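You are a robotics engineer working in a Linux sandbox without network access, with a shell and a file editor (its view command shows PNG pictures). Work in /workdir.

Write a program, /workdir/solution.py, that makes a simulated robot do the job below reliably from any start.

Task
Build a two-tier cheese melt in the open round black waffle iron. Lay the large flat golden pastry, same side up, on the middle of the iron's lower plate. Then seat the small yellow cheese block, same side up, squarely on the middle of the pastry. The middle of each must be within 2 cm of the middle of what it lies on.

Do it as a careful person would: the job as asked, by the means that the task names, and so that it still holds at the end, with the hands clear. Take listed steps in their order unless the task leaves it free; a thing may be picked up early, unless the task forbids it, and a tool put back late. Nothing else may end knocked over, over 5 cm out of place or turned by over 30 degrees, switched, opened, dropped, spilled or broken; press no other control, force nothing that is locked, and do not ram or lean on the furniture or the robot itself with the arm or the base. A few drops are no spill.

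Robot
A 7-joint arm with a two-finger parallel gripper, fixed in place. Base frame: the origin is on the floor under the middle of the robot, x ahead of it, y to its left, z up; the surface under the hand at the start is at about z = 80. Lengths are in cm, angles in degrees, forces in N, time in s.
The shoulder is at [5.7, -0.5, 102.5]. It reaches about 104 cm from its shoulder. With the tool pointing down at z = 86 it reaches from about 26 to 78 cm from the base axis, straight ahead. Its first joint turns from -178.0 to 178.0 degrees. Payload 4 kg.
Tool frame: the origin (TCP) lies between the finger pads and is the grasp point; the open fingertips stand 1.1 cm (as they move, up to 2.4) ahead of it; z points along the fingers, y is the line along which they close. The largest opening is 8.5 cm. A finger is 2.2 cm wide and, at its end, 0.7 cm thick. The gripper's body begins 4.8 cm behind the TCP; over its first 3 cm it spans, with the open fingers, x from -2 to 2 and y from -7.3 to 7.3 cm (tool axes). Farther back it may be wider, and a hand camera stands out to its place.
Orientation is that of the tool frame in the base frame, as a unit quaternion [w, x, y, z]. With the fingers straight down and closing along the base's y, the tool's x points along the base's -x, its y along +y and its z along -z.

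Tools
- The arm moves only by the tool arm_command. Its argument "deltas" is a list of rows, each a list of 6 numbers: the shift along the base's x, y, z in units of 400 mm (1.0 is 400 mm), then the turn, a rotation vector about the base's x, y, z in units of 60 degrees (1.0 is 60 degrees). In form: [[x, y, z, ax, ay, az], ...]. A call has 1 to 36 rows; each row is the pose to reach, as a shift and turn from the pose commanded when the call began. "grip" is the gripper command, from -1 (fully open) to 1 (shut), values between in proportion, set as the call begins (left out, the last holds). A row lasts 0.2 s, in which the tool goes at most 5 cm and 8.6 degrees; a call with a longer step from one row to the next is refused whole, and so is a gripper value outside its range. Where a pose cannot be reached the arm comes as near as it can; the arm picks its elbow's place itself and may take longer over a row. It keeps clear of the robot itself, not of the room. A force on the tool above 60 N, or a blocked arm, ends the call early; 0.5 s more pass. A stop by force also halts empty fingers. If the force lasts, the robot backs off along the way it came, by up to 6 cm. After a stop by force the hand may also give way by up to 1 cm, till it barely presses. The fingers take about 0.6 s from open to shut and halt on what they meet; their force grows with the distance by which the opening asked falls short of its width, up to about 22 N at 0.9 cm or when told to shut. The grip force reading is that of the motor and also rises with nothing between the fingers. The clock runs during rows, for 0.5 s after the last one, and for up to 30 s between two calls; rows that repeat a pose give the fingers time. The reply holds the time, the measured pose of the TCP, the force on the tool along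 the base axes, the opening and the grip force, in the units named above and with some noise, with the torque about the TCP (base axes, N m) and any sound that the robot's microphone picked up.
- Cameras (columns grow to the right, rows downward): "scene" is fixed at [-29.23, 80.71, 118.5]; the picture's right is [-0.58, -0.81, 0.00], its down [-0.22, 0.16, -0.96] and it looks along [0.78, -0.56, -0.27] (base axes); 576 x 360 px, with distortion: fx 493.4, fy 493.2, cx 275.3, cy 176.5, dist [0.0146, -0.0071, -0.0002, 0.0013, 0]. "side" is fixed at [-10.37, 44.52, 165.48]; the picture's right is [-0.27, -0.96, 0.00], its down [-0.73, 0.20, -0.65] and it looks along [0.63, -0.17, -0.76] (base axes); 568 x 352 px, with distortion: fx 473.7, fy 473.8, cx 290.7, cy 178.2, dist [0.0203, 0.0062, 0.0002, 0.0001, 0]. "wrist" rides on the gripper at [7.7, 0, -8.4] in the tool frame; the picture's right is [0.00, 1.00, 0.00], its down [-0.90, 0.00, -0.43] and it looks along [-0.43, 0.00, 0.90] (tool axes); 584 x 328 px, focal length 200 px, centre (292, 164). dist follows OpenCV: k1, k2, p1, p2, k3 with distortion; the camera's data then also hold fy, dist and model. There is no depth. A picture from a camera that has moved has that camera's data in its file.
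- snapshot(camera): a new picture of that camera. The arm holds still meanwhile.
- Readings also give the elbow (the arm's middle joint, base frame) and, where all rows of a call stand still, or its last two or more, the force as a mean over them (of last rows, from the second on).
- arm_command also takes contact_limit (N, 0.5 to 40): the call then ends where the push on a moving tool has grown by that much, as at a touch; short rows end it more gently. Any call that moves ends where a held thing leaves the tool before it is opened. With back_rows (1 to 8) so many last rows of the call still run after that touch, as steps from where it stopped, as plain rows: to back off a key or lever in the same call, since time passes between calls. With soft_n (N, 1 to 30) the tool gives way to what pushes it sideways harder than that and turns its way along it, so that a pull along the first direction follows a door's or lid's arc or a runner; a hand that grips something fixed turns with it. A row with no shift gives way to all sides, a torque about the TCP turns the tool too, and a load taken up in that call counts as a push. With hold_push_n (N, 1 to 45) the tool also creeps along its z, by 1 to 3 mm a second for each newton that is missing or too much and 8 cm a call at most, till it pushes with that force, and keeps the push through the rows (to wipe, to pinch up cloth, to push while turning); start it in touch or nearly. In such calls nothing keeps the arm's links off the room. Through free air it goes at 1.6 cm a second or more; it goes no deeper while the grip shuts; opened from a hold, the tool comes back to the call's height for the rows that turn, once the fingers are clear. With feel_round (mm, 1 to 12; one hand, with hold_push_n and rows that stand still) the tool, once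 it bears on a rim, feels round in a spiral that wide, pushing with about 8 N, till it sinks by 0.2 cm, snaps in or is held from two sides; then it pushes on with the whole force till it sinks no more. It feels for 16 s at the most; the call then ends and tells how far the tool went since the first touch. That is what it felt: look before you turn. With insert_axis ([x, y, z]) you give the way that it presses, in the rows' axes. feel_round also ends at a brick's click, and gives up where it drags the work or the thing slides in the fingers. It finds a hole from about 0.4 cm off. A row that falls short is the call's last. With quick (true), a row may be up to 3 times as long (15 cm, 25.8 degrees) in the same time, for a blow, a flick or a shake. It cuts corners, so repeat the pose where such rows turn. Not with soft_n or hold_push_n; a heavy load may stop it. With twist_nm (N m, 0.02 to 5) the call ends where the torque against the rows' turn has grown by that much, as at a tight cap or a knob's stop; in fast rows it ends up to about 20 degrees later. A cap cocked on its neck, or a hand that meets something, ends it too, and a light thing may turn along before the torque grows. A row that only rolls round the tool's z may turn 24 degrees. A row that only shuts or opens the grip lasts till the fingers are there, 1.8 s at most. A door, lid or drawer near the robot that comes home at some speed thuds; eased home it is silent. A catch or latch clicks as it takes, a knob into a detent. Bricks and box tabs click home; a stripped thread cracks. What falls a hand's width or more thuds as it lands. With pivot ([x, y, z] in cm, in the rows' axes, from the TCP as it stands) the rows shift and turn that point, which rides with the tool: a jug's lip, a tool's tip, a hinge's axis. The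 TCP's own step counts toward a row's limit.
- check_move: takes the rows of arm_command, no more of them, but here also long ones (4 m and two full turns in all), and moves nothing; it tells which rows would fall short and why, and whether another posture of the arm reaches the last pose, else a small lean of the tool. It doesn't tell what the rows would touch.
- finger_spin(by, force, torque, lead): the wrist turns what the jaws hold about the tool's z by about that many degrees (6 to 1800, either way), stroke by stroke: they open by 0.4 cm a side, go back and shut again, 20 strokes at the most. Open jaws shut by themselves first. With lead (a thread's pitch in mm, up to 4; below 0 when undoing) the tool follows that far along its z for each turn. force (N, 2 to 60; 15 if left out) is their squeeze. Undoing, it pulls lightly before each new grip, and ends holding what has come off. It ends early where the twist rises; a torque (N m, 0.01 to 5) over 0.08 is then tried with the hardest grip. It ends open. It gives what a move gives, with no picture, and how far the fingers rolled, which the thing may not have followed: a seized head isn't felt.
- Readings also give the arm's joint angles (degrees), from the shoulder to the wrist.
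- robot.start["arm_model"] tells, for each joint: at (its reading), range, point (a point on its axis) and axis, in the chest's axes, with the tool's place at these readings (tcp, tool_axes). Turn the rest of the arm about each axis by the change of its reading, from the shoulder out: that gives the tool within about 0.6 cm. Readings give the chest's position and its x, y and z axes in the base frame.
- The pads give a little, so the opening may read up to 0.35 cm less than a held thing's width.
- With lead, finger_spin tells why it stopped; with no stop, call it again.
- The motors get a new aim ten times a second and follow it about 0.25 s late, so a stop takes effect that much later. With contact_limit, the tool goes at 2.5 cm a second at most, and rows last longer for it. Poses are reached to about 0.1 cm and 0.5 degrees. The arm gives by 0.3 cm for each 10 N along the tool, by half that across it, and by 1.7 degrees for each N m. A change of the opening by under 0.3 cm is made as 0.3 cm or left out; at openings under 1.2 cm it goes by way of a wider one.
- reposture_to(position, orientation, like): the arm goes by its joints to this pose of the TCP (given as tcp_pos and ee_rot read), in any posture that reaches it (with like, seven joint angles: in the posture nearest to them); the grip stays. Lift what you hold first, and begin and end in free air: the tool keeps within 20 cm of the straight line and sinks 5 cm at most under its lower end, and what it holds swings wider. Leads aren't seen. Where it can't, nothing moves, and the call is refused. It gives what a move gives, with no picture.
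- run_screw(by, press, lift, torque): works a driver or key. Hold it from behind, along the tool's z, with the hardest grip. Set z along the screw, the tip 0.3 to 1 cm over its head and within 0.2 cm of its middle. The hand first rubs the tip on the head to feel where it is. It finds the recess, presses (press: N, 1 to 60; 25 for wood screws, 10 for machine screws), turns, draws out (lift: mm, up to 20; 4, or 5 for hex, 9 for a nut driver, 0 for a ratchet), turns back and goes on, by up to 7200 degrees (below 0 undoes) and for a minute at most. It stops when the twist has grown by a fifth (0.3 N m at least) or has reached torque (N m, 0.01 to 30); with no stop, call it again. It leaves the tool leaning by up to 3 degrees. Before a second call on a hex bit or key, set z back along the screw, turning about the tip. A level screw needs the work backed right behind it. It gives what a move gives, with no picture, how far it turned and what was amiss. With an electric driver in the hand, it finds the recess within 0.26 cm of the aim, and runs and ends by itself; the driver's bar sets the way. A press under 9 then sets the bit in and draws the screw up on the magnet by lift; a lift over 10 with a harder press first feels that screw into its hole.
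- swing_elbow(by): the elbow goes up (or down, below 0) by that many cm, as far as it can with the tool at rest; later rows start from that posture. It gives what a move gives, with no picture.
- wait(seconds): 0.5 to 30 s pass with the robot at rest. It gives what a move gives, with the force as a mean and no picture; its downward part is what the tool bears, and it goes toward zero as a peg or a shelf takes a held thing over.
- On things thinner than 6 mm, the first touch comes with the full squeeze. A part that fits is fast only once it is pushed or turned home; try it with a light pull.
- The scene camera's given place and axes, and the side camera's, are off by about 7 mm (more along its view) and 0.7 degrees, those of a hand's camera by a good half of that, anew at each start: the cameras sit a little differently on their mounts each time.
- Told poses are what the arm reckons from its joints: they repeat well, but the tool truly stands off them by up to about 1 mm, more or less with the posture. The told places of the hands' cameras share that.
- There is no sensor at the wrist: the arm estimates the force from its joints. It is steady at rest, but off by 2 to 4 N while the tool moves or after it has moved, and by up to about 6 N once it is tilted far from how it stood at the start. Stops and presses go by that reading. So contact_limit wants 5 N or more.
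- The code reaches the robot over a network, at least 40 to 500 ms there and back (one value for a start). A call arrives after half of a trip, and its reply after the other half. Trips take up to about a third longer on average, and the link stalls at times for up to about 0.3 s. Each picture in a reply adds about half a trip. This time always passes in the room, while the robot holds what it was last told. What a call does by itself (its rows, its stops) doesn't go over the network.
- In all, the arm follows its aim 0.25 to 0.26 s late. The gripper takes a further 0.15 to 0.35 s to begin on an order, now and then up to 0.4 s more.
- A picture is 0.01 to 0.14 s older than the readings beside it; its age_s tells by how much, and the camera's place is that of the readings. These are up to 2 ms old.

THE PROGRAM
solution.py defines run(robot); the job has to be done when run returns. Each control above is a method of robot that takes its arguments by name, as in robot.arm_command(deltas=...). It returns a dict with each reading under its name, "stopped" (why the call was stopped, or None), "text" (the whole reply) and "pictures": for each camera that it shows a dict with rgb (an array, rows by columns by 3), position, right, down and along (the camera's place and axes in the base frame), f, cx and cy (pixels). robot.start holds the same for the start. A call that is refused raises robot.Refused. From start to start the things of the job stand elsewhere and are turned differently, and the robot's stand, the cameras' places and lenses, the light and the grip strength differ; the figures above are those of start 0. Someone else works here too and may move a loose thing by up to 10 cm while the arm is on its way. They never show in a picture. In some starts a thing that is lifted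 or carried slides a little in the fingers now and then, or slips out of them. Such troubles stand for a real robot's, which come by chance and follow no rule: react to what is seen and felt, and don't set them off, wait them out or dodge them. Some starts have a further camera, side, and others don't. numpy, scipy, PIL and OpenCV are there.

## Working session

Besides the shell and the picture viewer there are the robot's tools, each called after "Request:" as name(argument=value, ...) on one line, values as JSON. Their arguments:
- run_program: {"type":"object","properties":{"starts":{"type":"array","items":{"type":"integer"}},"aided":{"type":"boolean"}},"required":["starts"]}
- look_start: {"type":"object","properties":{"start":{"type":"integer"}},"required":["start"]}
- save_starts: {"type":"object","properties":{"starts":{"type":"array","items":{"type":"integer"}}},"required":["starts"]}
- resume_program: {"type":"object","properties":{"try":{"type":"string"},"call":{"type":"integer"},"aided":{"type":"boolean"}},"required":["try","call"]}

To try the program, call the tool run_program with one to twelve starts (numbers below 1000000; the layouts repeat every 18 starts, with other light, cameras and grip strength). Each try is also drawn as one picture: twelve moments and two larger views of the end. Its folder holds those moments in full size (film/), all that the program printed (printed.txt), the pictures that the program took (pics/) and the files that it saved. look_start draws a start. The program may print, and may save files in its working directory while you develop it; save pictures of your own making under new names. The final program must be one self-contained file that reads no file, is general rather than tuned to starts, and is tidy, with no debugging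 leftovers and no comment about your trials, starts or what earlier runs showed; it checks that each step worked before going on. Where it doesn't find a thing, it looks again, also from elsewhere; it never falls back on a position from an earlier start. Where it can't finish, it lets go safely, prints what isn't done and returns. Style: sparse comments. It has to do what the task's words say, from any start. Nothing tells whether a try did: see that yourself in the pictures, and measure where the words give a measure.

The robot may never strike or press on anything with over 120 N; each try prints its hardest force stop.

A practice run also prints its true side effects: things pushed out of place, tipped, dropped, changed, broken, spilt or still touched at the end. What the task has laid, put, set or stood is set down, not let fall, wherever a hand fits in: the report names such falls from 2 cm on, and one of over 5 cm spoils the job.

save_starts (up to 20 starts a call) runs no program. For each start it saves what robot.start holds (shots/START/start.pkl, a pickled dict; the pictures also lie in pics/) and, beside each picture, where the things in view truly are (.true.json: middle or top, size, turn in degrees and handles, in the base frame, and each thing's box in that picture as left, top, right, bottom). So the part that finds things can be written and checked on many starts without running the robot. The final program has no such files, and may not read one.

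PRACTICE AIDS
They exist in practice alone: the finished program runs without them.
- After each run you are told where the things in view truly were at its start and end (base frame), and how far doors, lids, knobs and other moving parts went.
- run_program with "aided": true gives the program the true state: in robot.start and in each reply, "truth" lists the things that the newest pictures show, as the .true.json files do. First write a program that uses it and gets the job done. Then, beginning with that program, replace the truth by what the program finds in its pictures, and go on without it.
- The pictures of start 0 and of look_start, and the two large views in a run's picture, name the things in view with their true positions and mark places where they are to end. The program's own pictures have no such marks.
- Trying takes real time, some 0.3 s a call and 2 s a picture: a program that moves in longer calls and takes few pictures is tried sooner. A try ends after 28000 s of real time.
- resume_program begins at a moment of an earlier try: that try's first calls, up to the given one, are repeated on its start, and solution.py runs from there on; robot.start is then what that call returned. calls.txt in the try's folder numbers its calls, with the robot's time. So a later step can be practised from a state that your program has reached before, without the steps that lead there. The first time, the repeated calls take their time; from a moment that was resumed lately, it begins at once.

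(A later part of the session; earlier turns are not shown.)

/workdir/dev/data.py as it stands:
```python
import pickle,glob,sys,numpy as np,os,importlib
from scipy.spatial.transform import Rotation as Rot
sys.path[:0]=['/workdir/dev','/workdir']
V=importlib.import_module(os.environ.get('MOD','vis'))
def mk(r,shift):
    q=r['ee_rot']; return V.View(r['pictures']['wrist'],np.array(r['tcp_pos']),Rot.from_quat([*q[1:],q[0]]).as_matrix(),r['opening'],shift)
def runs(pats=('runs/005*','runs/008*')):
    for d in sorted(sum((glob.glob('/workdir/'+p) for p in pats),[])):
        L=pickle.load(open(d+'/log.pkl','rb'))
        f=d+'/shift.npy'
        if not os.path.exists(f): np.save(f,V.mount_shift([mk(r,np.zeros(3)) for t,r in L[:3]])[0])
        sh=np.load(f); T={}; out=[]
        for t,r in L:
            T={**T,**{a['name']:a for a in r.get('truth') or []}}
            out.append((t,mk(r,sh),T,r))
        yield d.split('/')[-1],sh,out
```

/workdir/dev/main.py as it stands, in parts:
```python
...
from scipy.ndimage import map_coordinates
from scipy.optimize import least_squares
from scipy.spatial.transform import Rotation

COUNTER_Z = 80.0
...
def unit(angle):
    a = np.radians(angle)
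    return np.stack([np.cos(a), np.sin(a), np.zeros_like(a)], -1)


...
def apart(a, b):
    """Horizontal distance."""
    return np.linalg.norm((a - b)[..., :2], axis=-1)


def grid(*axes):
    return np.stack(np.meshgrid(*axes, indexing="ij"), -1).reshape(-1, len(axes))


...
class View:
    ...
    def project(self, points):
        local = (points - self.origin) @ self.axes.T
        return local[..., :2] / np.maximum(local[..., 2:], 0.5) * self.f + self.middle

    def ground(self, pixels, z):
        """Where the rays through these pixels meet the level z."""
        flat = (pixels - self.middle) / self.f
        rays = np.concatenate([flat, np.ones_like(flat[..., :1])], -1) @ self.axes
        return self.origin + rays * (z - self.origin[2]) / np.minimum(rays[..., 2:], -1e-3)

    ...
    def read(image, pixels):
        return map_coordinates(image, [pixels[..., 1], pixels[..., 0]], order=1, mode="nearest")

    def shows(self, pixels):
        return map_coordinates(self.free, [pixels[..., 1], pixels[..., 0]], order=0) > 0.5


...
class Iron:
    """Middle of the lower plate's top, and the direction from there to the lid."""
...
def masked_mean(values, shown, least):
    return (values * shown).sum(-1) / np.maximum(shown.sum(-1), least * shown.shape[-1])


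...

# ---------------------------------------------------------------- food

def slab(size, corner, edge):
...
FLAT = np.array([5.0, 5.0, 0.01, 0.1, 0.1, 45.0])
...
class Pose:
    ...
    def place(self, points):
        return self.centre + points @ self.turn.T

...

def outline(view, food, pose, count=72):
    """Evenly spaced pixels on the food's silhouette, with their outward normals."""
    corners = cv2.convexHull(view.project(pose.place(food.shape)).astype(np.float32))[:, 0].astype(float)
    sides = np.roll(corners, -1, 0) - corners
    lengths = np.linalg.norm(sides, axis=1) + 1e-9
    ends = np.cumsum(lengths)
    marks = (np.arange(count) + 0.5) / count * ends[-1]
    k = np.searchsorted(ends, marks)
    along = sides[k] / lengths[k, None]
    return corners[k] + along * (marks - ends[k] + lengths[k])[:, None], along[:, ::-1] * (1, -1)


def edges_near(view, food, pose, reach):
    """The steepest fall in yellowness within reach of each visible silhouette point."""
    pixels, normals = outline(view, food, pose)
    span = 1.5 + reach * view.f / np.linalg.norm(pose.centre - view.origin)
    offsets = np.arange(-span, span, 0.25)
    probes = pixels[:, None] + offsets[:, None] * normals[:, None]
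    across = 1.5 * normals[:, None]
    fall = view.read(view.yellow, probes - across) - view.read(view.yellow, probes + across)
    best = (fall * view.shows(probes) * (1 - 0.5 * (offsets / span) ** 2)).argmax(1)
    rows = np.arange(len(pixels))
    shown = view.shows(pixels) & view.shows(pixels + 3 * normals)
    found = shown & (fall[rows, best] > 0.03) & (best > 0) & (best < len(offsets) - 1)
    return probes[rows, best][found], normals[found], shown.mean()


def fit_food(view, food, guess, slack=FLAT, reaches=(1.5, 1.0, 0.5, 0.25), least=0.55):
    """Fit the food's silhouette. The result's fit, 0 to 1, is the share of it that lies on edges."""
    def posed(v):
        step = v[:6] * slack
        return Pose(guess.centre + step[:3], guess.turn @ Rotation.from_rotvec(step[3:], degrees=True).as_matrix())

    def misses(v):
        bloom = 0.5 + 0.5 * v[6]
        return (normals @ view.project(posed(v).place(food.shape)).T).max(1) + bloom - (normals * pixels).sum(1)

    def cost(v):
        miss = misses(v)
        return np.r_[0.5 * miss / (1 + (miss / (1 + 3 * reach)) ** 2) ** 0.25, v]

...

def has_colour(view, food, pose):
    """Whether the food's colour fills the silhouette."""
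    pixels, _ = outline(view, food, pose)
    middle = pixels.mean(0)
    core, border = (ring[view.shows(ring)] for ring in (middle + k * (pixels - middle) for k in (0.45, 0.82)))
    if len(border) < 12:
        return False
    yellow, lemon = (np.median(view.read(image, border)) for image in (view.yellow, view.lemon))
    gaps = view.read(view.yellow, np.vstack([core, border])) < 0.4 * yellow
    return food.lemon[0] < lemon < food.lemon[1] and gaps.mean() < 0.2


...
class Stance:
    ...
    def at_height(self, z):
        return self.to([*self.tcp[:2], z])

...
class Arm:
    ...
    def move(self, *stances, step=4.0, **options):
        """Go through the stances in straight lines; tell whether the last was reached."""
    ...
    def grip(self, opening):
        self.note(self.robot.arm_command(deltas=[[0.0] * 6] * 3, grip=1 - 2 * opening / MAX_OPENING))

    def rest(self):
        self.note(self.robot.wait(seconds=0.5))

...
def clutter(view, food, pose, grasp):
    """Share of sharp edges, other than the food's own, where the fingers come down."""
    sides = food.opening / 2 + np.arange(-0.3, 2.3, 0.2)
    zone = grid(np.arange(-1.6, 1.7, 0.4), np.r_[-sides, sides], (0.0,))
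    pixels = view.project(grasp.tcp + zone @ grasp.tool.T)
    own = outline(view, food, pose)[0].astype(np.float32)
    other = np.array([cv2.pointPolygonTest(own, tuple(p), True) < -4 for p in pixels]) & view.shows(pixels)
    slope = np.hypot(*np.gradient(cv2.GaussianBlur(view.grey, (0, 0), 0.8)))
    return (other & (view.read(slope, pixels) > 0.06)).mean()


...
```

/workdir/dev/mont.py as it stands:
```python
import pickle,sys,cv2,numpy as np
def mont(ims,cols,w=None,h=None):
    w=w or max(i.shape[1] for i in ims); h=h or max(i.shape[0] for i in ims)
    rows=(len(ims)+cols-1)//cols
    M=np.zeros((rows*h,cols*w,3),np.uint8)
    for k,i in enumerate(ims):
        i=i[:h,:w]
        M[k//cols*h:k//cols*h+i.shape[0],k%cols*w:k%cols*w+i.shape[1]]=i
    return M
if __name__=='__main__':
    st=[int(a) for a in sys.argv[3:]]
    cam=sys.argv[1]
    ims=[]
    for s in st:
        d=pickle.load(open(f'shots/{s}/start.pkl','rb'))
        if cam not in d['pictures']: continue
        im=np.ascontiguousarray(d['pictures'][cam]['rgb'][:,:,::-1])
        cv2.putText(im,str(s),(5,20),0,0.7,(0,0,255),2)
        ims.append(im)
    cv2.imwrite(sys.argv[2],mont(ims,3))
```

```bash
cd /workdir; cut -c1-200 runs/007_start28/log.txt | head -60
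```

```text
start 0.0 [23.94, 39.29, 108.07] F [0.0, 0.0, 0.0] open 8.53 0.1  [63.0, 16.7, -3.1, 80.2, 0.9, 83.1, 113.7] []
move 1.4 [33.04, 34.99, 110.03] F [-2.1, -1.5, -1.7] open 8.53 0.0  [51.4, 17.9, -0.8, 75.0, 0.0, 87.2, 127.6] []
ST --- 30 0
move 5.2 [52.19, 57.61, 89.18] F [0.1, -1.9, 1.2] open 8.53 0.0  [46.3, 52.9, 9.4, 59.4, -37.6, 53.1, 67.4] []
    look [('cheese p', [52.2, 61.6, 81.1], -90.0, 0), ('yellow c', [34.4, 28.0, 81.7], -97.0, 0)]
move 8.9 [52.1, 61.58, 82.35] F [0.1, -0.8, 0.6] open 8.53 0.1  [48.0, 61.0, 7.8, 55.1, -38.2, 47.7, 67.1] []
grip 6.50 10.4 [52.14, 61.56, 82.42] F [0.2, -0.8, 2.1] open 6.39 2.3  [47.9, 60.9, 7.7, 55.2, -38.3, 47.6, 67.2] []
grip 6.15 12.4 [52.17, 61.59, 82.25] F [-0.2, -1.0, 0.3] open 6.32 2.8 stopped in row 2: the held thing left the tool; the commanded pose is now the measured one [48.0, 61.3, 7.9, 54.4, -38.1, 48.3, 6
grip 5.83 14.3 [52.19, 61.58, 82.29] F [0.0, 0.1, 1.6] open 5.77 4.6  [48.0, 61.2, 7.9, 54.6, -38.1, 48.1, 66.8] []
ST shut 14.3 [-0.1  0.2 -1.2] -88.0 0 5.77 4.6 1.6 
move 15.8 [52.18, 61.64, 83.28] F [0.4, 0.4, -3.1] open 5.77 4.4  [48.1, 60.6, 8.1, 54.1, -37.6, 49.1, 65.9] []
ST up 15.8 [-0.1  0.2 -1.2] -88.0 0 5.77 4.4 -3.1 
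move 17.7 [52.25, 61.55, 84.76] F [0.0, -1.0, -2.8] open 5.77 3.9  [48.0, 59.6, 8.3, 53.5, -37.3, 50.6, 64.6] []
ST up 17.7 [-0.   0.2 -1.2] -89.0 0 5.77 3.9 -2.8 
wait 20.8 [52.24, 61.57, 84.74] F [0.1, -1.0, -2.8] open 5.77 4.1  [47.9, 59.6, 8.3, 53.5, -37.3, 50.6, 64.6] []
ST wait 20.8 [-0.   0.2 -1.2] -89.0 0 5.77 4.1 -2.8 
move 22.7 [48.1, 53.57, 84.86] F [1.5, -0.5, -0.9] open 5.77 4.6  [43.3, 48.6, 2.6, 77.6, -39.2, 39.9, 75.8] []
ST mv 22.7 [-0.1  0.2 -1.4] -89.0 7 5.77 4.6 -0.9 
move 24.8 [52.29, 61.62, 84.72] F [0.6, -0.9, -0.1] open 5.77 3.9  [48.1, 59.7, 8.4, 53.2, -36.9, 50.7, 64.2] []
ST mv 24.8 [-0.1  0.2 -1.4] -89.0 7 5.77 3.9 -0.1 
wait 27.8 [52.28, 61.62, 84.76] F [0.4, -0.9, -0.2] open 5.77 4.5  [48.1, 59.6, 8.4, 53.3, -36.9, 50.6, 64.2] []
ST wait 27.8 [-0.1  0.2 -1.5] -89.0 7 5.77 4.5 -0.2 
move 29.9 [52.2, 61.65, 82.34] F [1.1, -0.9, 2.1] open 5.77 4.3  [47.7, 61.3, 7.2, 54.2, -37.2, 48.2, 66.1] []
grip 8.50 32.0 [52.17, 61.66, 82.33] F [0.6, -0.8, 1.7] open 8.53 0.2  [47.7, 61.3, 7.2, 54.2, -37.2, 48.2, 66.1] []
move 33.9 [52.23, 57.53, 89.24] F [1.3, -1.1, -1.5] open 8.53 0.0  [45.8, 52.6, 8.2, 60.0, -36.8, 52.3, 67.4] []
ST --- 30 0.6
move 35.2 [52.13, 57.28, 89.2] F [0.4, -0.8, -0.6] open 8.53 0.1  [45.2, 52.6, 7.7, 60.1, -37.0, 52.7, 68.2] []
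    look [('cheese p', [52.1, 61.8, 81.1], -89.0, 0), ('yellow c', [34.4, 28.0, 81.7], -97.0, 0)]
move 38.8 [52.16, 61.12, 82.29] F [0.3, -2.2, -0.2] open 8.53 0.0  [47.0, 61.1, 6.5, 54.9, -37.0, 48.4, 67.6] []
grip 6.50 41.1 [52.17, 61.11, 82.24] F [0.7, -1.3, 0.0] open 6.57 0.8 stopped in row 2: the held thing left the tool; the commanded pose is now the measured one [47.0, 61.1, 6.5, 55.0, -37.0, 48.2, 67
grip 6.15 43.2 [52.15, 61.1, 82.23] F [-0.1, -0.5, 0.4] open 6.57 8.2 stopped in row 2: the held thing left the tool; the commanded pose is now the measured one [47.0, 61.1, 6.5, 55.0, -37.0, 48.3, 67
grip 5.83 44.6 [52.17, 61.09, 82.27] F [-0.3, -1.8, 1.7] open 5.92 5.9 stopped in row 1: the held thing left the tool; the commanded pose is now the measured one [46.9, 61.0, 6.4, 55.1, -37.0, 48.2, 6
ST shut 44.6 [-0.1  0.9 -1.2] -88.0 0 5.92 5.9 1.7 stopped in row 1: the held thing left th
move 45.6 [52.08, 61.13, 82.57] F [-0.2, -2.6, -1.0] open 5.83 0.6 stopped in row 2: the held thing left the tool; the commanded pose is now the measured one [47.2, 60.7, 6.6, 55.0, -36.9, 48.4, 66.9]
ST up 45.6 [-0.1  1.1 -1.5] -88.0 0 5.83 0.6 -1.0 stopped in row 2: the held thing left th
move 47.6 [52.06, 61.16, 84.87] F [0.2, -1.7, -2.1] open 5.95 3.2  [47.2, 59.3, 6.9, 53.7, -36.0, 51.0, 65.6] []
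ST up 47.6 [-0.1  1.  -1.5] -88.0 0 5.95 3.2 -2.1 
wait 50.6 [52.07, 61.17, 84.85] F [0.2, -1.8, -2.0] open 5.95 2.5  [47.2, 59.3, 6.9, 53.7, -36.0, 51.0, 65.6] []
ST wait 50.6 [-0.1  1.  -1.4] -88.0 0 5.95 2.5 -2.0 
move 52.6 [48.05, 53.19, 84.78] F [0.5, -1.1, -1.3] open 5.95 2.6  [42.0, 48.5, 0.9, 78.2, -38.3, 39.3, 76.9] []
ST mv 52.6 [-0.   1.  -1.5] -88.0 0 5.95 2.6 -1.3 
move 54.5 [52.14, 61.25, 84.74] F [0.3, -3.3, -1.4] open 5.95 2.0  [47.2, 59.3, 7.0, 54.0, -36.2, 50.4, 65.6] []
ST mv 54.5 [-0.1  1.  -2.1] -90.0 17 5.95 2.0 -1.4 
wait 57.5 [52.14, 61.25, 84.8] F [0.2, -2.9, -1.5] open 5.95 2.6  [47.2, 59.2, 6.8, 54.4, -36.3, 50.1, 65.7] []
ST wait 57.5 [-0.1  1.  -2.1] -90.0 18 5.95 2.6 -1.5 
move 59.8 [52.12, 61.23, 82.89] F [0.3, -1.9, -0.3] open 5.92 3.5 stopped in row 6: the force on the tool changed by as much as was asked; the commanded pose now lies on the row's line, as far along a
grip 8.50 61.8 [52.13, 61.19, 82.99] F [1.0, -1.9, 0.3] open 8.53 0.0  [46.7, 60.6, 5.9, 54.6, -36.3, 48.8, 66.9] []
move 63.7 [52.24, 57.25, 89.21] F [-0.2, -1.3, -0.4] open 8.53 0.0  [44.3, 52.6, 5.7, 59.8, -34.7, 52.3, 67.2] []
```

```bash
cd /workdir; cat dev/main.py > solution.py; cat >> solution.py <<'EOF'

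def run(robot):
    a=Arm(robot) if 'tcp_pos' in robot.start else None
    def p(t): r=a.reply; print(t,r['time'],r['tcp_pos'],r['contact_force'],r['opening'],r['grasp_force'],(r['stopped'] or '')[:40])
    g=a.stance
    for dz in (0,0.25):
        a.move(g.at_height(82.35+dz),step=.3); p('mv')
        for ask in (6.5,6.05,5.6):
            a.grip(ask); p(f'grip {ask}')
            for _ in range(3): a.rest(); p('   rest')
        a.move(g.at_height(83.5+dz),step=.5); p('up')
        for _ in range(3): a.rest(); p('   rest')
        a.move(g.at_height(82.35+dz),step=.3); p('down')
        a.grip(8.5)
EOF
```

```text
(no output)
```

Request:
resume_program(try="010_start28", call=10)

```text
start 28: the program ran to its end; ended at 87 s after 38 calls; force stops 0; side effects: none; picture: runs/011_start28/film.png
truly, at the start (base frame, cm): cheese pastry middle [52.2, 61.6, 81.1], turned -90.0 degrees; waffle iron plate top [63.5, 21.5, 84.1], turned -90.0 degrees; yellow cheese block middle [34.4, 28.0, 81.7], turned -97.0 degrees; white cheese piece middle [35.0, 9.0, 81.5], turned -90.0 degrees
truly, at the end (base frame, cm): cheese pastry middle [52.2, 62.3, 81.1], turned -88.0 degrees; waffle iron plate top [63.5, 21.5, 84.1], turned -90.0 degrees; yellow cheese block middle [34.4, 28.0, 81.7], turned -97.0 degrees; olive tongs arm middle [64.7, 43.5, 88.8], turned to -0.0 degrees (shut 0.0, open 7.0); olive tongs middle [66.6, 45.4, 90.7], turned -85.0 degrees; olives pail middle [66.0, 41.8, 87.5], turned -28.0 degrees; waffle iron middle [62.8, 21.5, 83.0], turned -90.0 degrees; baking tray middle [53.5, 102.5, 96.2], turned 0.0 degrees; glass plate middle [43.0, 102.0, 96.7], turned -90.0 degrees; mince toast middle [43.0, 102.0, 97.8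], turned -20.0 degrees
truly, parts that move: olive tongs arm turns from 0 (shut) to 7 (open) degrees: -0 at the start, -0 to -0 on the way, -0 at the end; waffle iron lid turns from 0 (shut) to 84 (open) degrees: 84 at the start, 84 to 84 on the way, 84 at the end; grill tray slides from 0 (shut) to 190 (open) mm: 0 at the start, 0 to 0 on the way, 0 at the end
mv 24.6 [52.3, 60.73, 82.32] [0.0, -1.6, 0.3] 8.53 0.1 
grip 6.5 26.8 [52.3, 60.73, 82.35] [0.0, -1.6, 0.8] 6.35 1.6 
   rest 28.4 [52.3, 60.73, 82.34] [0.2, -1.5, 0.9] 6.35 1.3 
   rest 29.9 [52.29, 60.73, 82.33] [0.1, -1.4, 0.7] 6.35 1.2 
   rest 31.5 [52.29, 60.74, 82.33] [0.0, -1.5, 0.7] 6.35 1.5 
grip 6.05 33.6 [52.29, 60.72, 82.26] [-0.4, -1.0, 0.1] 6.17 2.2 stopped in row 3: the held thing left th
   rest 35.0 [52.29, 60.72, 82.27] [-0.5, -0.8, 0.1] 6.11 1.9 
   rest 36.5 [52.29, 60.72, 82.27] [-0.5, -0.7, 0.3] 6.11 1.7 
   rest 38.1 [52.29, 60.72, 82.27] [-0.5, -0.7, 0.4] 6.11 1.8 
grip 5.6 41.5 [52.3, 60.74, 82.42] [-0.8, -0.9, 1.6] 5.55 6.5 stopped in row 3: the held thing left th
   rest 42.9 [52.3, 60.74, 82.42] [-0.6, -0.6, 2.1] 5.55 5.5 
   rest 44.4 [52.3, 60.73, 82.42] [-0.5, -0.5, 2.4] 5.55 5.9 
   rest 45.8 [52.3, 60.73, 82.41] [-0.8, -0.4, 2.1] 5.55 6.1 
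up 47.4 [52.22, 60.78, 83.39] [-0.1, -1.0, -1.3] 5.52 5.8 
   rest 48.9 [52.24, 60.78, 83.39] [0.1, -1.1, -1.4] 5.52 5.0 
   rest 50.5 [52.24, 60.78, 83.4] [-0.1, -1.1, -1.4] 5.52 4.9 
   rest 51.9 [52.24, 60.78, 83.4] [-0.1, -1.1, -1.3] 5.52 5.3 
down 53.7 [52.34, 60.76, 82.4] [0.3, 0.0, 2.7] 5.55 5.3 
mv 57.0 [52.24, 60.74, 82.6] [0.9, -0.5, 0.8] 8.53 0.2 
grip 6.5 59.0 [52.25, 60.73, 82.57] [1.1, -0.5, 0.2] 6.57 0.6 
   rest 60.4 [52.25, 60.73, 82.57] [0.9, -0.5, 0.2] 6.51 0.4 
   rest 61.9 [52.24, 60.74, 82.57] [0.9, -0.5, 0.2] 6.51 0.1 
   rest 63.3 [52.24, 60.74, 82.57] [1.0, -0.4, 0.1] 6.51 0.6 
grip 6.05 65.5 [52.28, 60.72, 82.49] [1.2, -0.3, 0.9] 6.23 1.2 stopped in row 3: the held thing left th
   rest 67.0 [52.29, 60.73, 82.44] [0.9, -0.4, 2.0] 6.39 7.9 
   rest 68.6 [52.3, 60.71, 82.5] [1.3, -0.4, 1.2] 6.17 1.1 
   rest 70.0 [52.29, 60.71, 82.51] [1.5, -0.4, 1.4] 6.17 1.2 
grip 5.6 71.9 [52.3, 60.69, 82.57] [1.0, -1.1, 2.9] 5.61 4.0 
   rest 73.5 [52.3, 60.7, 82.57] [1.2, -0.8, 3.2] 5.61 4.4 
   rest 75.1 [52.3, 60.7, 82.57] [1.2, -0.8, 3.3] 5.61 4.7 
   rest 76.6 [52.3, 60.7, 82.57] [1.1, -0.7, 3.1] 5.61 4.4 
up 78.3 [52.22, 60.8, 83.61] [1.9, -1.5, -2.3] 5.61 4.1 
   rest 79.9 [52.23, 60.81, 83.62] [1.9, -1.5, -2.3] 5.61 4.0 
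   rest 81.4 [52.23, 60.81, 83.62] [1.8, -1.5, -2.3] 5.61 3.9 
   rest 82.9 [52.23, 60.81, 83.62] [1.9, -1.6, -2.2] 5.61 3.8 
down 84.7 [52.31, 60.7, 82.61] [1.2, -2.4, 0.0] 5.61 4.0
```

```bash
cd /workdir/dev; python3 - <<'EOF'
import os; os.environ['MOD']='main'
from data import *
import cv2
from mont import mont
ims=[]
for name,sh,L in runs():
    for t,v,T,r in L:
        if t in('iron','survey') and 'olives pail' in T and len(ims)<6 and name[-2:] in('t4','t5','t9'):
            p=T['olives pail']; c=np.array(p['centre']); 
            if not ims: print(p, T['party grill'], T['waffle iron'], T['olive tongs'])
            im=cv2.resize(np.ascontiguousarray(r['pictures']['wrist']['rgb'][:,:,::-1]),None,fx=3,fy=3,interpolation=cv2.INTER_CUBIC)
            for rad,z in((7.6,80),(9.4,95)):
                px=(v.project(np.array([*c[:2],z])+rad*V.unit(np.arange(0,360,6.)))+.5)*3
                for q in px: cv2.circle(im,tuple(q.astype(int)),1,(0,0,255),-1)
            ims.append(im[380:984,780:1752])
cv2.imwrite('/tmp/a.png',mont(ims,2))
EOF
```

```text
{'name': 'olives pail', 'centre': [71.0, 41.8, 87.5], 'size': [18.8, 17.9, 15.0], 'yaw': -28.0, 'tilt': 0, 'foot_top_z': [80.0, 95.0]} {'name': 'party grill', 'centre': [66.5, -9.0, 84.6], 'size': [40.0, 25.0, 9.2], 'yaw': -86.0, 'tilt': 0, 'foot_top_z': [80.0, 89.2]} {'name': 'waffle iron', 'centre': [67.9, 21.5, 83.0], 'size': [18.8, 22.3, 6.0], 'yaw': -90.0, 'tilt': 0, 'foot_top_z': [80.0, 86.0]} {'name': 'olive tongs', 'centre': [71.6, 45.4, 90.7], 'size': [2.2, 2.9, 26.1], 'yaw': -85.0, 'tilt': 44, 'foot_top_z': [80.4, 100.9]}
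```

View /tmp/a.png

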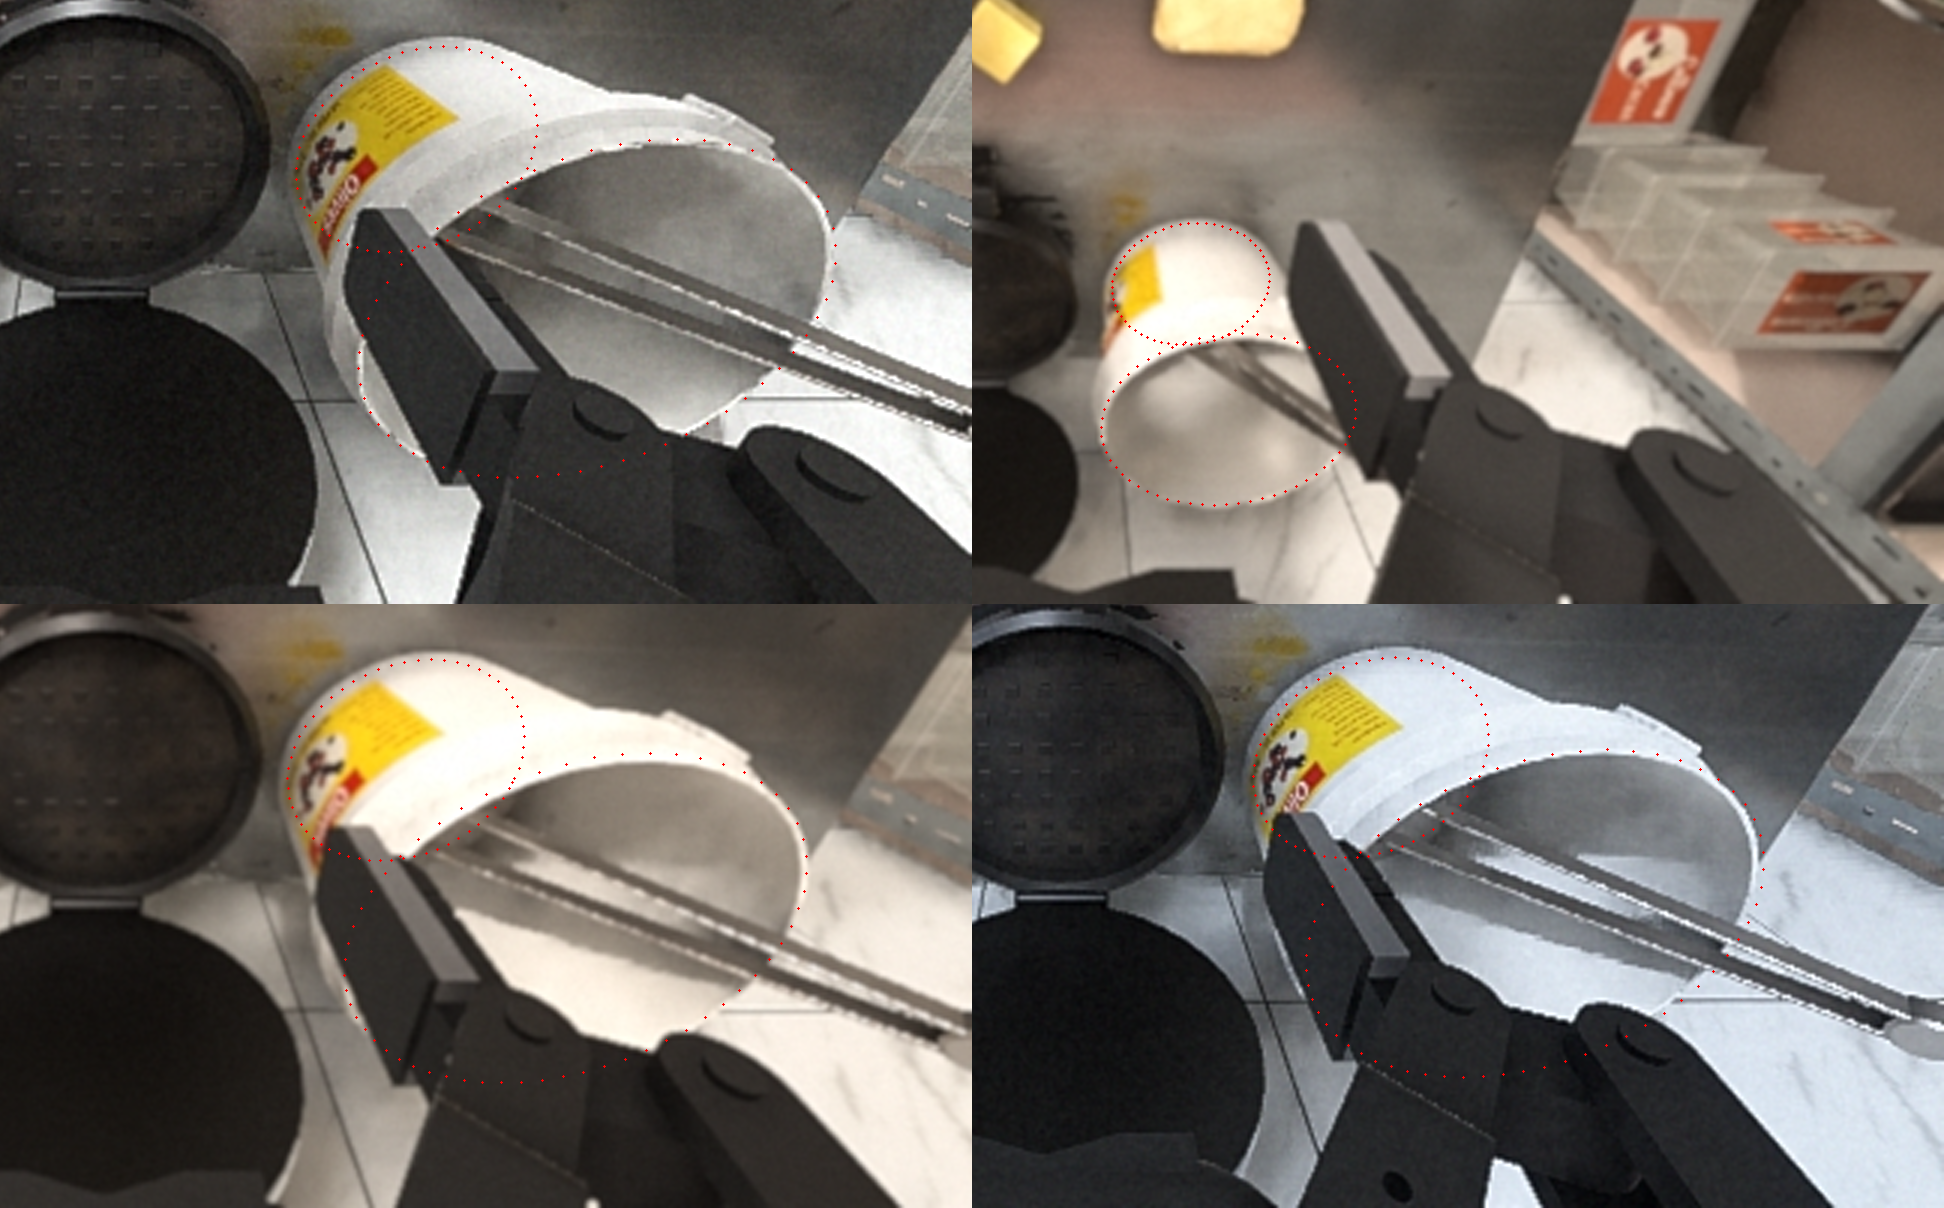

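```bash
cd /workdir/dev; cp main.py main_v1.py; python3 - <<'EOF'
s=open('main.py').read()
def rep(a,b,n=1):
    global s
    assert s.count(a)==n,(a,s.count(a))
    s=s.replace(a,b)
a=s.index("def outline("); b=s.index("def has_colour")
s=s[:a]+'''def outline(view, food, pose, count=72):
    """Points spread along the food's silhouette: in its own frame, as pixels, and their outward normals."""
    pixels = view.project(pose.place(food.shape))
    first = cv2.convexHull(pixels.astype(np.float32), returnPoints=False)[:, 0]
    second = np.roll(first, -1)
    sides = pixels[second] - pixels[first]
    lengths = np.linalg.norm(sides, axis=1) + 1e-9
    ends = np.cumsum(lengths)
    marks = (np.arange(count) + 0.5) / count * ends[-1]
    k = np.searchsorted(ends, marks)
    share = ((ends[k] - marks) / lengths[k])[:, None]
    points = share * food.shape[first[k]] + (1 - share) * food.shape[second[k]]
    return points, view.project(pose.place(points)), sides[k, ::-1] / lengths[k, None] * (1, -1)


def edges_near(view, food, pose, reach):
    """The steepest fall in yellowness within reach of each visible silhouette point."""
    points, pixels, normals = outline(view, food, pose)
    span = 1.5 + reach * view.scale(pose.centre)
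    offsets = np.arange(-span, span, 0.25)
    probes = pixels[:, None] + offsets[:, None] * normals[:, None]
    across = 1.5 * normals[:, None]
    fall = view.read(view.yellow, probes - across) - view.read(view.yellow, probes + across)
    best = (fall * view.shows(probes) * (1 - 0.5 * (offsets / span) ** 2)).argmax(1)
    rows = np.arange(len(pixels))
    shown = view.shows(pixels) & view.shows(pixels + 3 * normals)
    found = shown & (fall[rows, best] > 0.03) & (best > 0) & (best < len(offsets) - 1)
    return points[found], probes[rows, best][found], normals[found], shown.mean()


def fit_food(view, food, guess, slack=FLAT, reaches=(1.5, 1.5, 1.0, 0.5, 0.25), least=0.55):
    """Fit the food's silhouette. The result's fit, 0 to 1, is the share of it that lies on edges."""
    def posed(v):
        step = v[:6] * slack
        return Pose(guess.centre + step[:3], guess.turn @ Rotation.from_rotvec(step[3:], degrees=True).as_matrix())

    def misses(v):
        bloom = 0.5 + 0.5 * v[6]
        return (normals * (view.project(posed(v).place(points)) - pixels)).sum(1) + bloom

    v = np.zeros(7)
    for reach in reaches:
        points, pixels, normals, shown = edges_near(view, food, posed(v), reach)
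        miss = misses(v)
        slopes = np.array([misses(v + nudge) - miss for nudge in 1e-3 * np.eye(7)]).T / 1e-3
        step = np.zeros(7)
        for _ in range(6):
            weights = 0.25 / (1 + ((miss + slopes @ step) / (1 + 3 * reach)) ** 2)
            step = -np.linalg.solve(slopes.T * weights @ slopes + np.eye(7), slopes.T * weights @ miss + v)
        v = v + step
    pose = posed(v)
    allowed = 0.8 + 0.15 * view.scale(pose.centre)
    if has_colour(view, food, pose):
        pose.fit = np.exp(-0.5 * (misses(v) / allowed) ** 2).sum() / 72 / max(shown, least)
    return pose


'''+s[b:]
rep("    pixels, _ = outline(view, food, pose)\n","    pixels = outline(view, food, pose)[1]\n")
rep("outline(view, food, pose)[0].astype","outline(view, food, pose)[1].astype")
rep("from scipy.optimize import least_squares\n","")
rep('''    def ground(self, pixels, z):''','''    def scale(self, point):
        """Pixels per cm at this point."""
        return self.f / np.linalg.norm(point - self.origin)

    def ground(self, pixels, z):''')
rep('''# ---------------------------------------------------------------- food
''','''# ---------------------------------------------------------------- pail

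PAIL_FOOT, PAIL_RADIUS, PAIL_TOP = 8.3, 9.4, COUNTER_Z + 15.0


def pail_score(view, places, band):
    """How well a white wall, from a foot on the counter up to a shaded mouth, fits each (x, y)."""
    towards = np.degrees(np.arctan2(*(view.origin[:2] - places).T[::-1]))
    spokes = unit(towards[:, None] + np.arange(-80, 81, 8.0))
    score = 0
    for radius, z, outward in ((PAIL_FOOT, COUNTER_Z, band), (PAIL_RADIUS - 0.6, PAIL_TOP, -band)):
        centre = np.c_[places, np.full(len(places), z)][:, None]
        wall, beyond = (view.project(centre + r * spokes) for r in (radius - outward, radius + outward))
        contrast = np.tanh((view.read(view.grey, wall) - view.read(view.grey, beyond)) / 0.3)
        score += masked_mean(contrast, view.shows(wall) & view.shows(beyond), 0.6) / 2
    return score


def spot_pail(view, iron):
    """The middle of a pail that stands near the iron, or None."""
    places = iron.centre[:2] + grid(np.arange(-25, 15, 1.0), np.arange(-45, 45, 1.0))
    places = places[apart(places, iron.centre[:2]) > 16]
    places = places[pail_score(view, places, 1.0).argmax()] + grid(*[np.arange(-1.5, 1.6, 0.2)] * 2)
    scores = pail_score(view, places, 0.5)
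    spot_pail.score = scores.max()
    return np.array([*places[scores.argmax()], COUNTER_Z]) if scores.max() > 0.0 else None


# ---------------------------------------------------------------- food
''')
open('main.py','w').write(s)
EOF
cat > ev_pail.py <<'EOF'
from data import *
for name,sh,L in runs():
    o=[]
    for t,v,T,r in L:
        if t in('iron','survey','end') and 'olives pail' in T:
            I=V.Iron(np.array(T['waffle iron plate']['top']),0.)
            p=V.spot_pail(v,I); s=V.spot_pail.score
            pl=I.centre[:2]+V.grid(np.arange(-25,15,.5),np.arange(-45,45,.5)); c=np.array(T['olives pail']['centre'])
            pl=pl[(V.apart(pl,I.centre[:2])>16)&(V.apart(pl,c[:2])>5)]
            o.append(f"{t} {(p-c)[:2].round(1)} {s:.2f} (other {V.pail_score(v,pl,.5).max():.2f})")
    print(name,*o)
EOF
MOD=main python3 ev_pail.py; time MOD=main python3 ev_food.py
```

```text
005_start0 survey [0.  0.2] 0.92 (other 0.40) iron [-0.2  0. ] 0.84 (other 0.43) end [0.  0.2] 0.83 (other 0.32)
005_start10 iron [ 0.  -0.2] 0.81 (other 0.36)
005_start12 iron [0.  0.2] 0.84 (other 0.36)
005_start4 iron [ 0.  -0.2] 0.77 (other 0.35) end [ 0.  -0.2] 0.74 (other 0.41)
008_start12 iron [0.  0.2] 0.84 (other 0.36) end [0.  0.2] 0.82 (other 0.41)
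008_start13 survey [ 0.  -0.2] 0.87 (other 0.43) iron [-0.2 -0.2] 0.90 (other 0.39) end [-0.4 -0.4] 0.85 (other 0.37)
008_start16 iron [0.  0.2] 0.88 (other 0.37) end [0.  0.2] 0.81 (other 0.41)
008_start17 iron [0.2 0. ] 0.84 (other 0.50) end [0.2 0. ] 0.79 (other 0.42)
008_start2 survey [0.4 0.2] 0.86 (other 0.44) iron [0.2 0.4] 0.84 (other 0.39) end [0.2 0.2] 0.82 (other 0.44)
008_start5 survey [0.2 0. ] 0.90 (other 0.41) iron [0.2 0.2] 0.86 (other 0.52) end [0. 0.] 0.82 (other 0.36)
008_start7 survey [0.  0.2] 0.91 (other 0.46) iron [0.  0.2] 0.85 (other 0.33) end [0. 0.] 0.89 (other 0.43)
008_start9 iron [0. 0.] 0.83 (other 0.44) end [ 0.  -0.2] 0.86 (other 0.44)
005_start10 survey p [ 0.5 -0.5 -0. ] -2 0.96
005_start10 iron p [ 0.2 -0.8  0. ] -1 0.95
005_start12 iron p [-0.  -1.5 -0. ] 3 0.85
008_start12 iron p [-0.  -1.5 -0. ] 3 0.85
008_start13 survey p [ 0.3 -0.8  0. ] 0 0.96
008_start13 iron c [-0.5 -0.6 -0.1] -3 0.7
008_start2 cplaced p NONE
008_start2 cplaced p NONE
008_start2 cplaced p NONE
008_start7 iron c [-12.1  18.8  -2.2] -41 0.68
008_start7 cplaced p NONE
008_start7 cplaced c [-1.  -0.1 -0.1] -89 0.91
('p', 'survey') 12 mean [ 0.15 -0.07 -0.   -1.22  0.96  0.  ] sd [0.21 0.41 0.   0.99] minfit 0.94
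('c', 'survey') 12 mean [-0.04 -0.04 -0.05  0.03  0.97  0.08] sd [0.13 0.26 0.   0.71] minfit 0.87
('p', 'iron') 7 mean [ 0.13 -0.2   0.   -0.44  0.91  0.  ] sd [0.14 0.26 0.   2.04] minfit 0.79
('c', 'iron') 5 mean [-0.06 -0.04 -0.05 -1.35  0.9   0.  ] sd [0.26 0.31 0.   1.2 ] minfit 0.7
('p', 'plook') 13 mean [-0.04 -0.06 -0.02  0.09  0.93  0.  ] sd [0.1  0.09 0.05 0.25] minfit 0.89
('p', 'pnear') 13 mean [-0.03 -0.05 -0.    0.42  0.9   0.  ] sd [0.08 0.08 0.03 0.32] minfit 0.85
('p', 'pin') 13 mean [-0.07 -0.01 -0.03  0.91  0.81  0.  ] sd [0.11 0.06 0.06 0.91] minfit 0.69
('p', 'pfront') 10 mean [-0.04  0.   -0.07  0.89  0.86  0.  ] sd [0.2  0.1  0.42 2.9 ] minfit 0.68
('p', 'pover') 10 mean [-0.09 -0.03  0.05  1.71  0.89  0.  ] sd [0.17 0.13 0.36 3.9 ] minfit 0.62
('p', 'pplaced') 11 mean [-0.03  0.   -0.03  0.4   0.92  0.  ] sd [0.09 0.08 0.04 0.56] minfit 0.89
('c', 'clook') 14 mean [-0.16 -0.02 -0.05  0.08  0.96  0.43] sd [0.19 0.1  0.   0.97] minfit 0.88
('c', 'cnear') 14 mean [-0.07 -0.01 -0.05 -0.47  0.95  0.  ] sd [0.1  0.08 0.   0.82] minfit 0.88
('c', 'cin') 14 mean [-0.03 -0.03 -0.05 -0.16  0.97  0.  ] sd [0.09 0.07 0.   0.77] minfit 0.95
('c', 'cfront') 10 mean [ 0.07 -0.01 -0.02  0.74  0.98  0.  ] sd [0.08 0.04 0.08 0.66] minfit 0.96
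('c', 'cover') 10 mean [-0.04 -0.02  0.3   8.72  0.93  0.  ] sd [0.08 0.1  0.12 3.34] minfit 0.88
('p', 'under') 10 mean [ 0.04 -0.06 -0.   -0.81  0.91  0.  ] sd [0.04 0.08 0.   1.77] minfit 0.77
('p', 'cplaced') 10 mean [ 0.03 -0.04  0.    0.    0.93  0.  ] sd [0.06 0.11 0.   0.67] minfit 0.9
('c', 'cplaced') 13 mean [-0.22  0.02 -0.05 -0.76  0.9   0.69] sd [0.08 0.2  0.   2.22] minfit 0.81
('c', 'pplaced') 1 mean [-0.06  0.12 -0.05 -3.39  0.93  0.  ] sd [0. 0. 0. 0.] minfit 0.93
[(np.float64(0.79), '005_start4', 'pplaced', 'p', array([37.4, 16.8, 81.1])), (np.float64(0.76), '008_start16', 'survey', 'c', array([40.7, 18.8, 81.7])), (np.float64(0.71), '008_start5', 'iron', 'c', array([38.9, 47.2, 83.8])), (np.float64(0.68), '008_start7', 'iron', 'c', array([38.2, 44.6, 83.9])), (np.float64(0.63), '008_start5', 'plook', 'p', array([39.3, 30. , 81.1]))]
real	0m19.165s
user	0m19.284s
sys	0m0.735s
```

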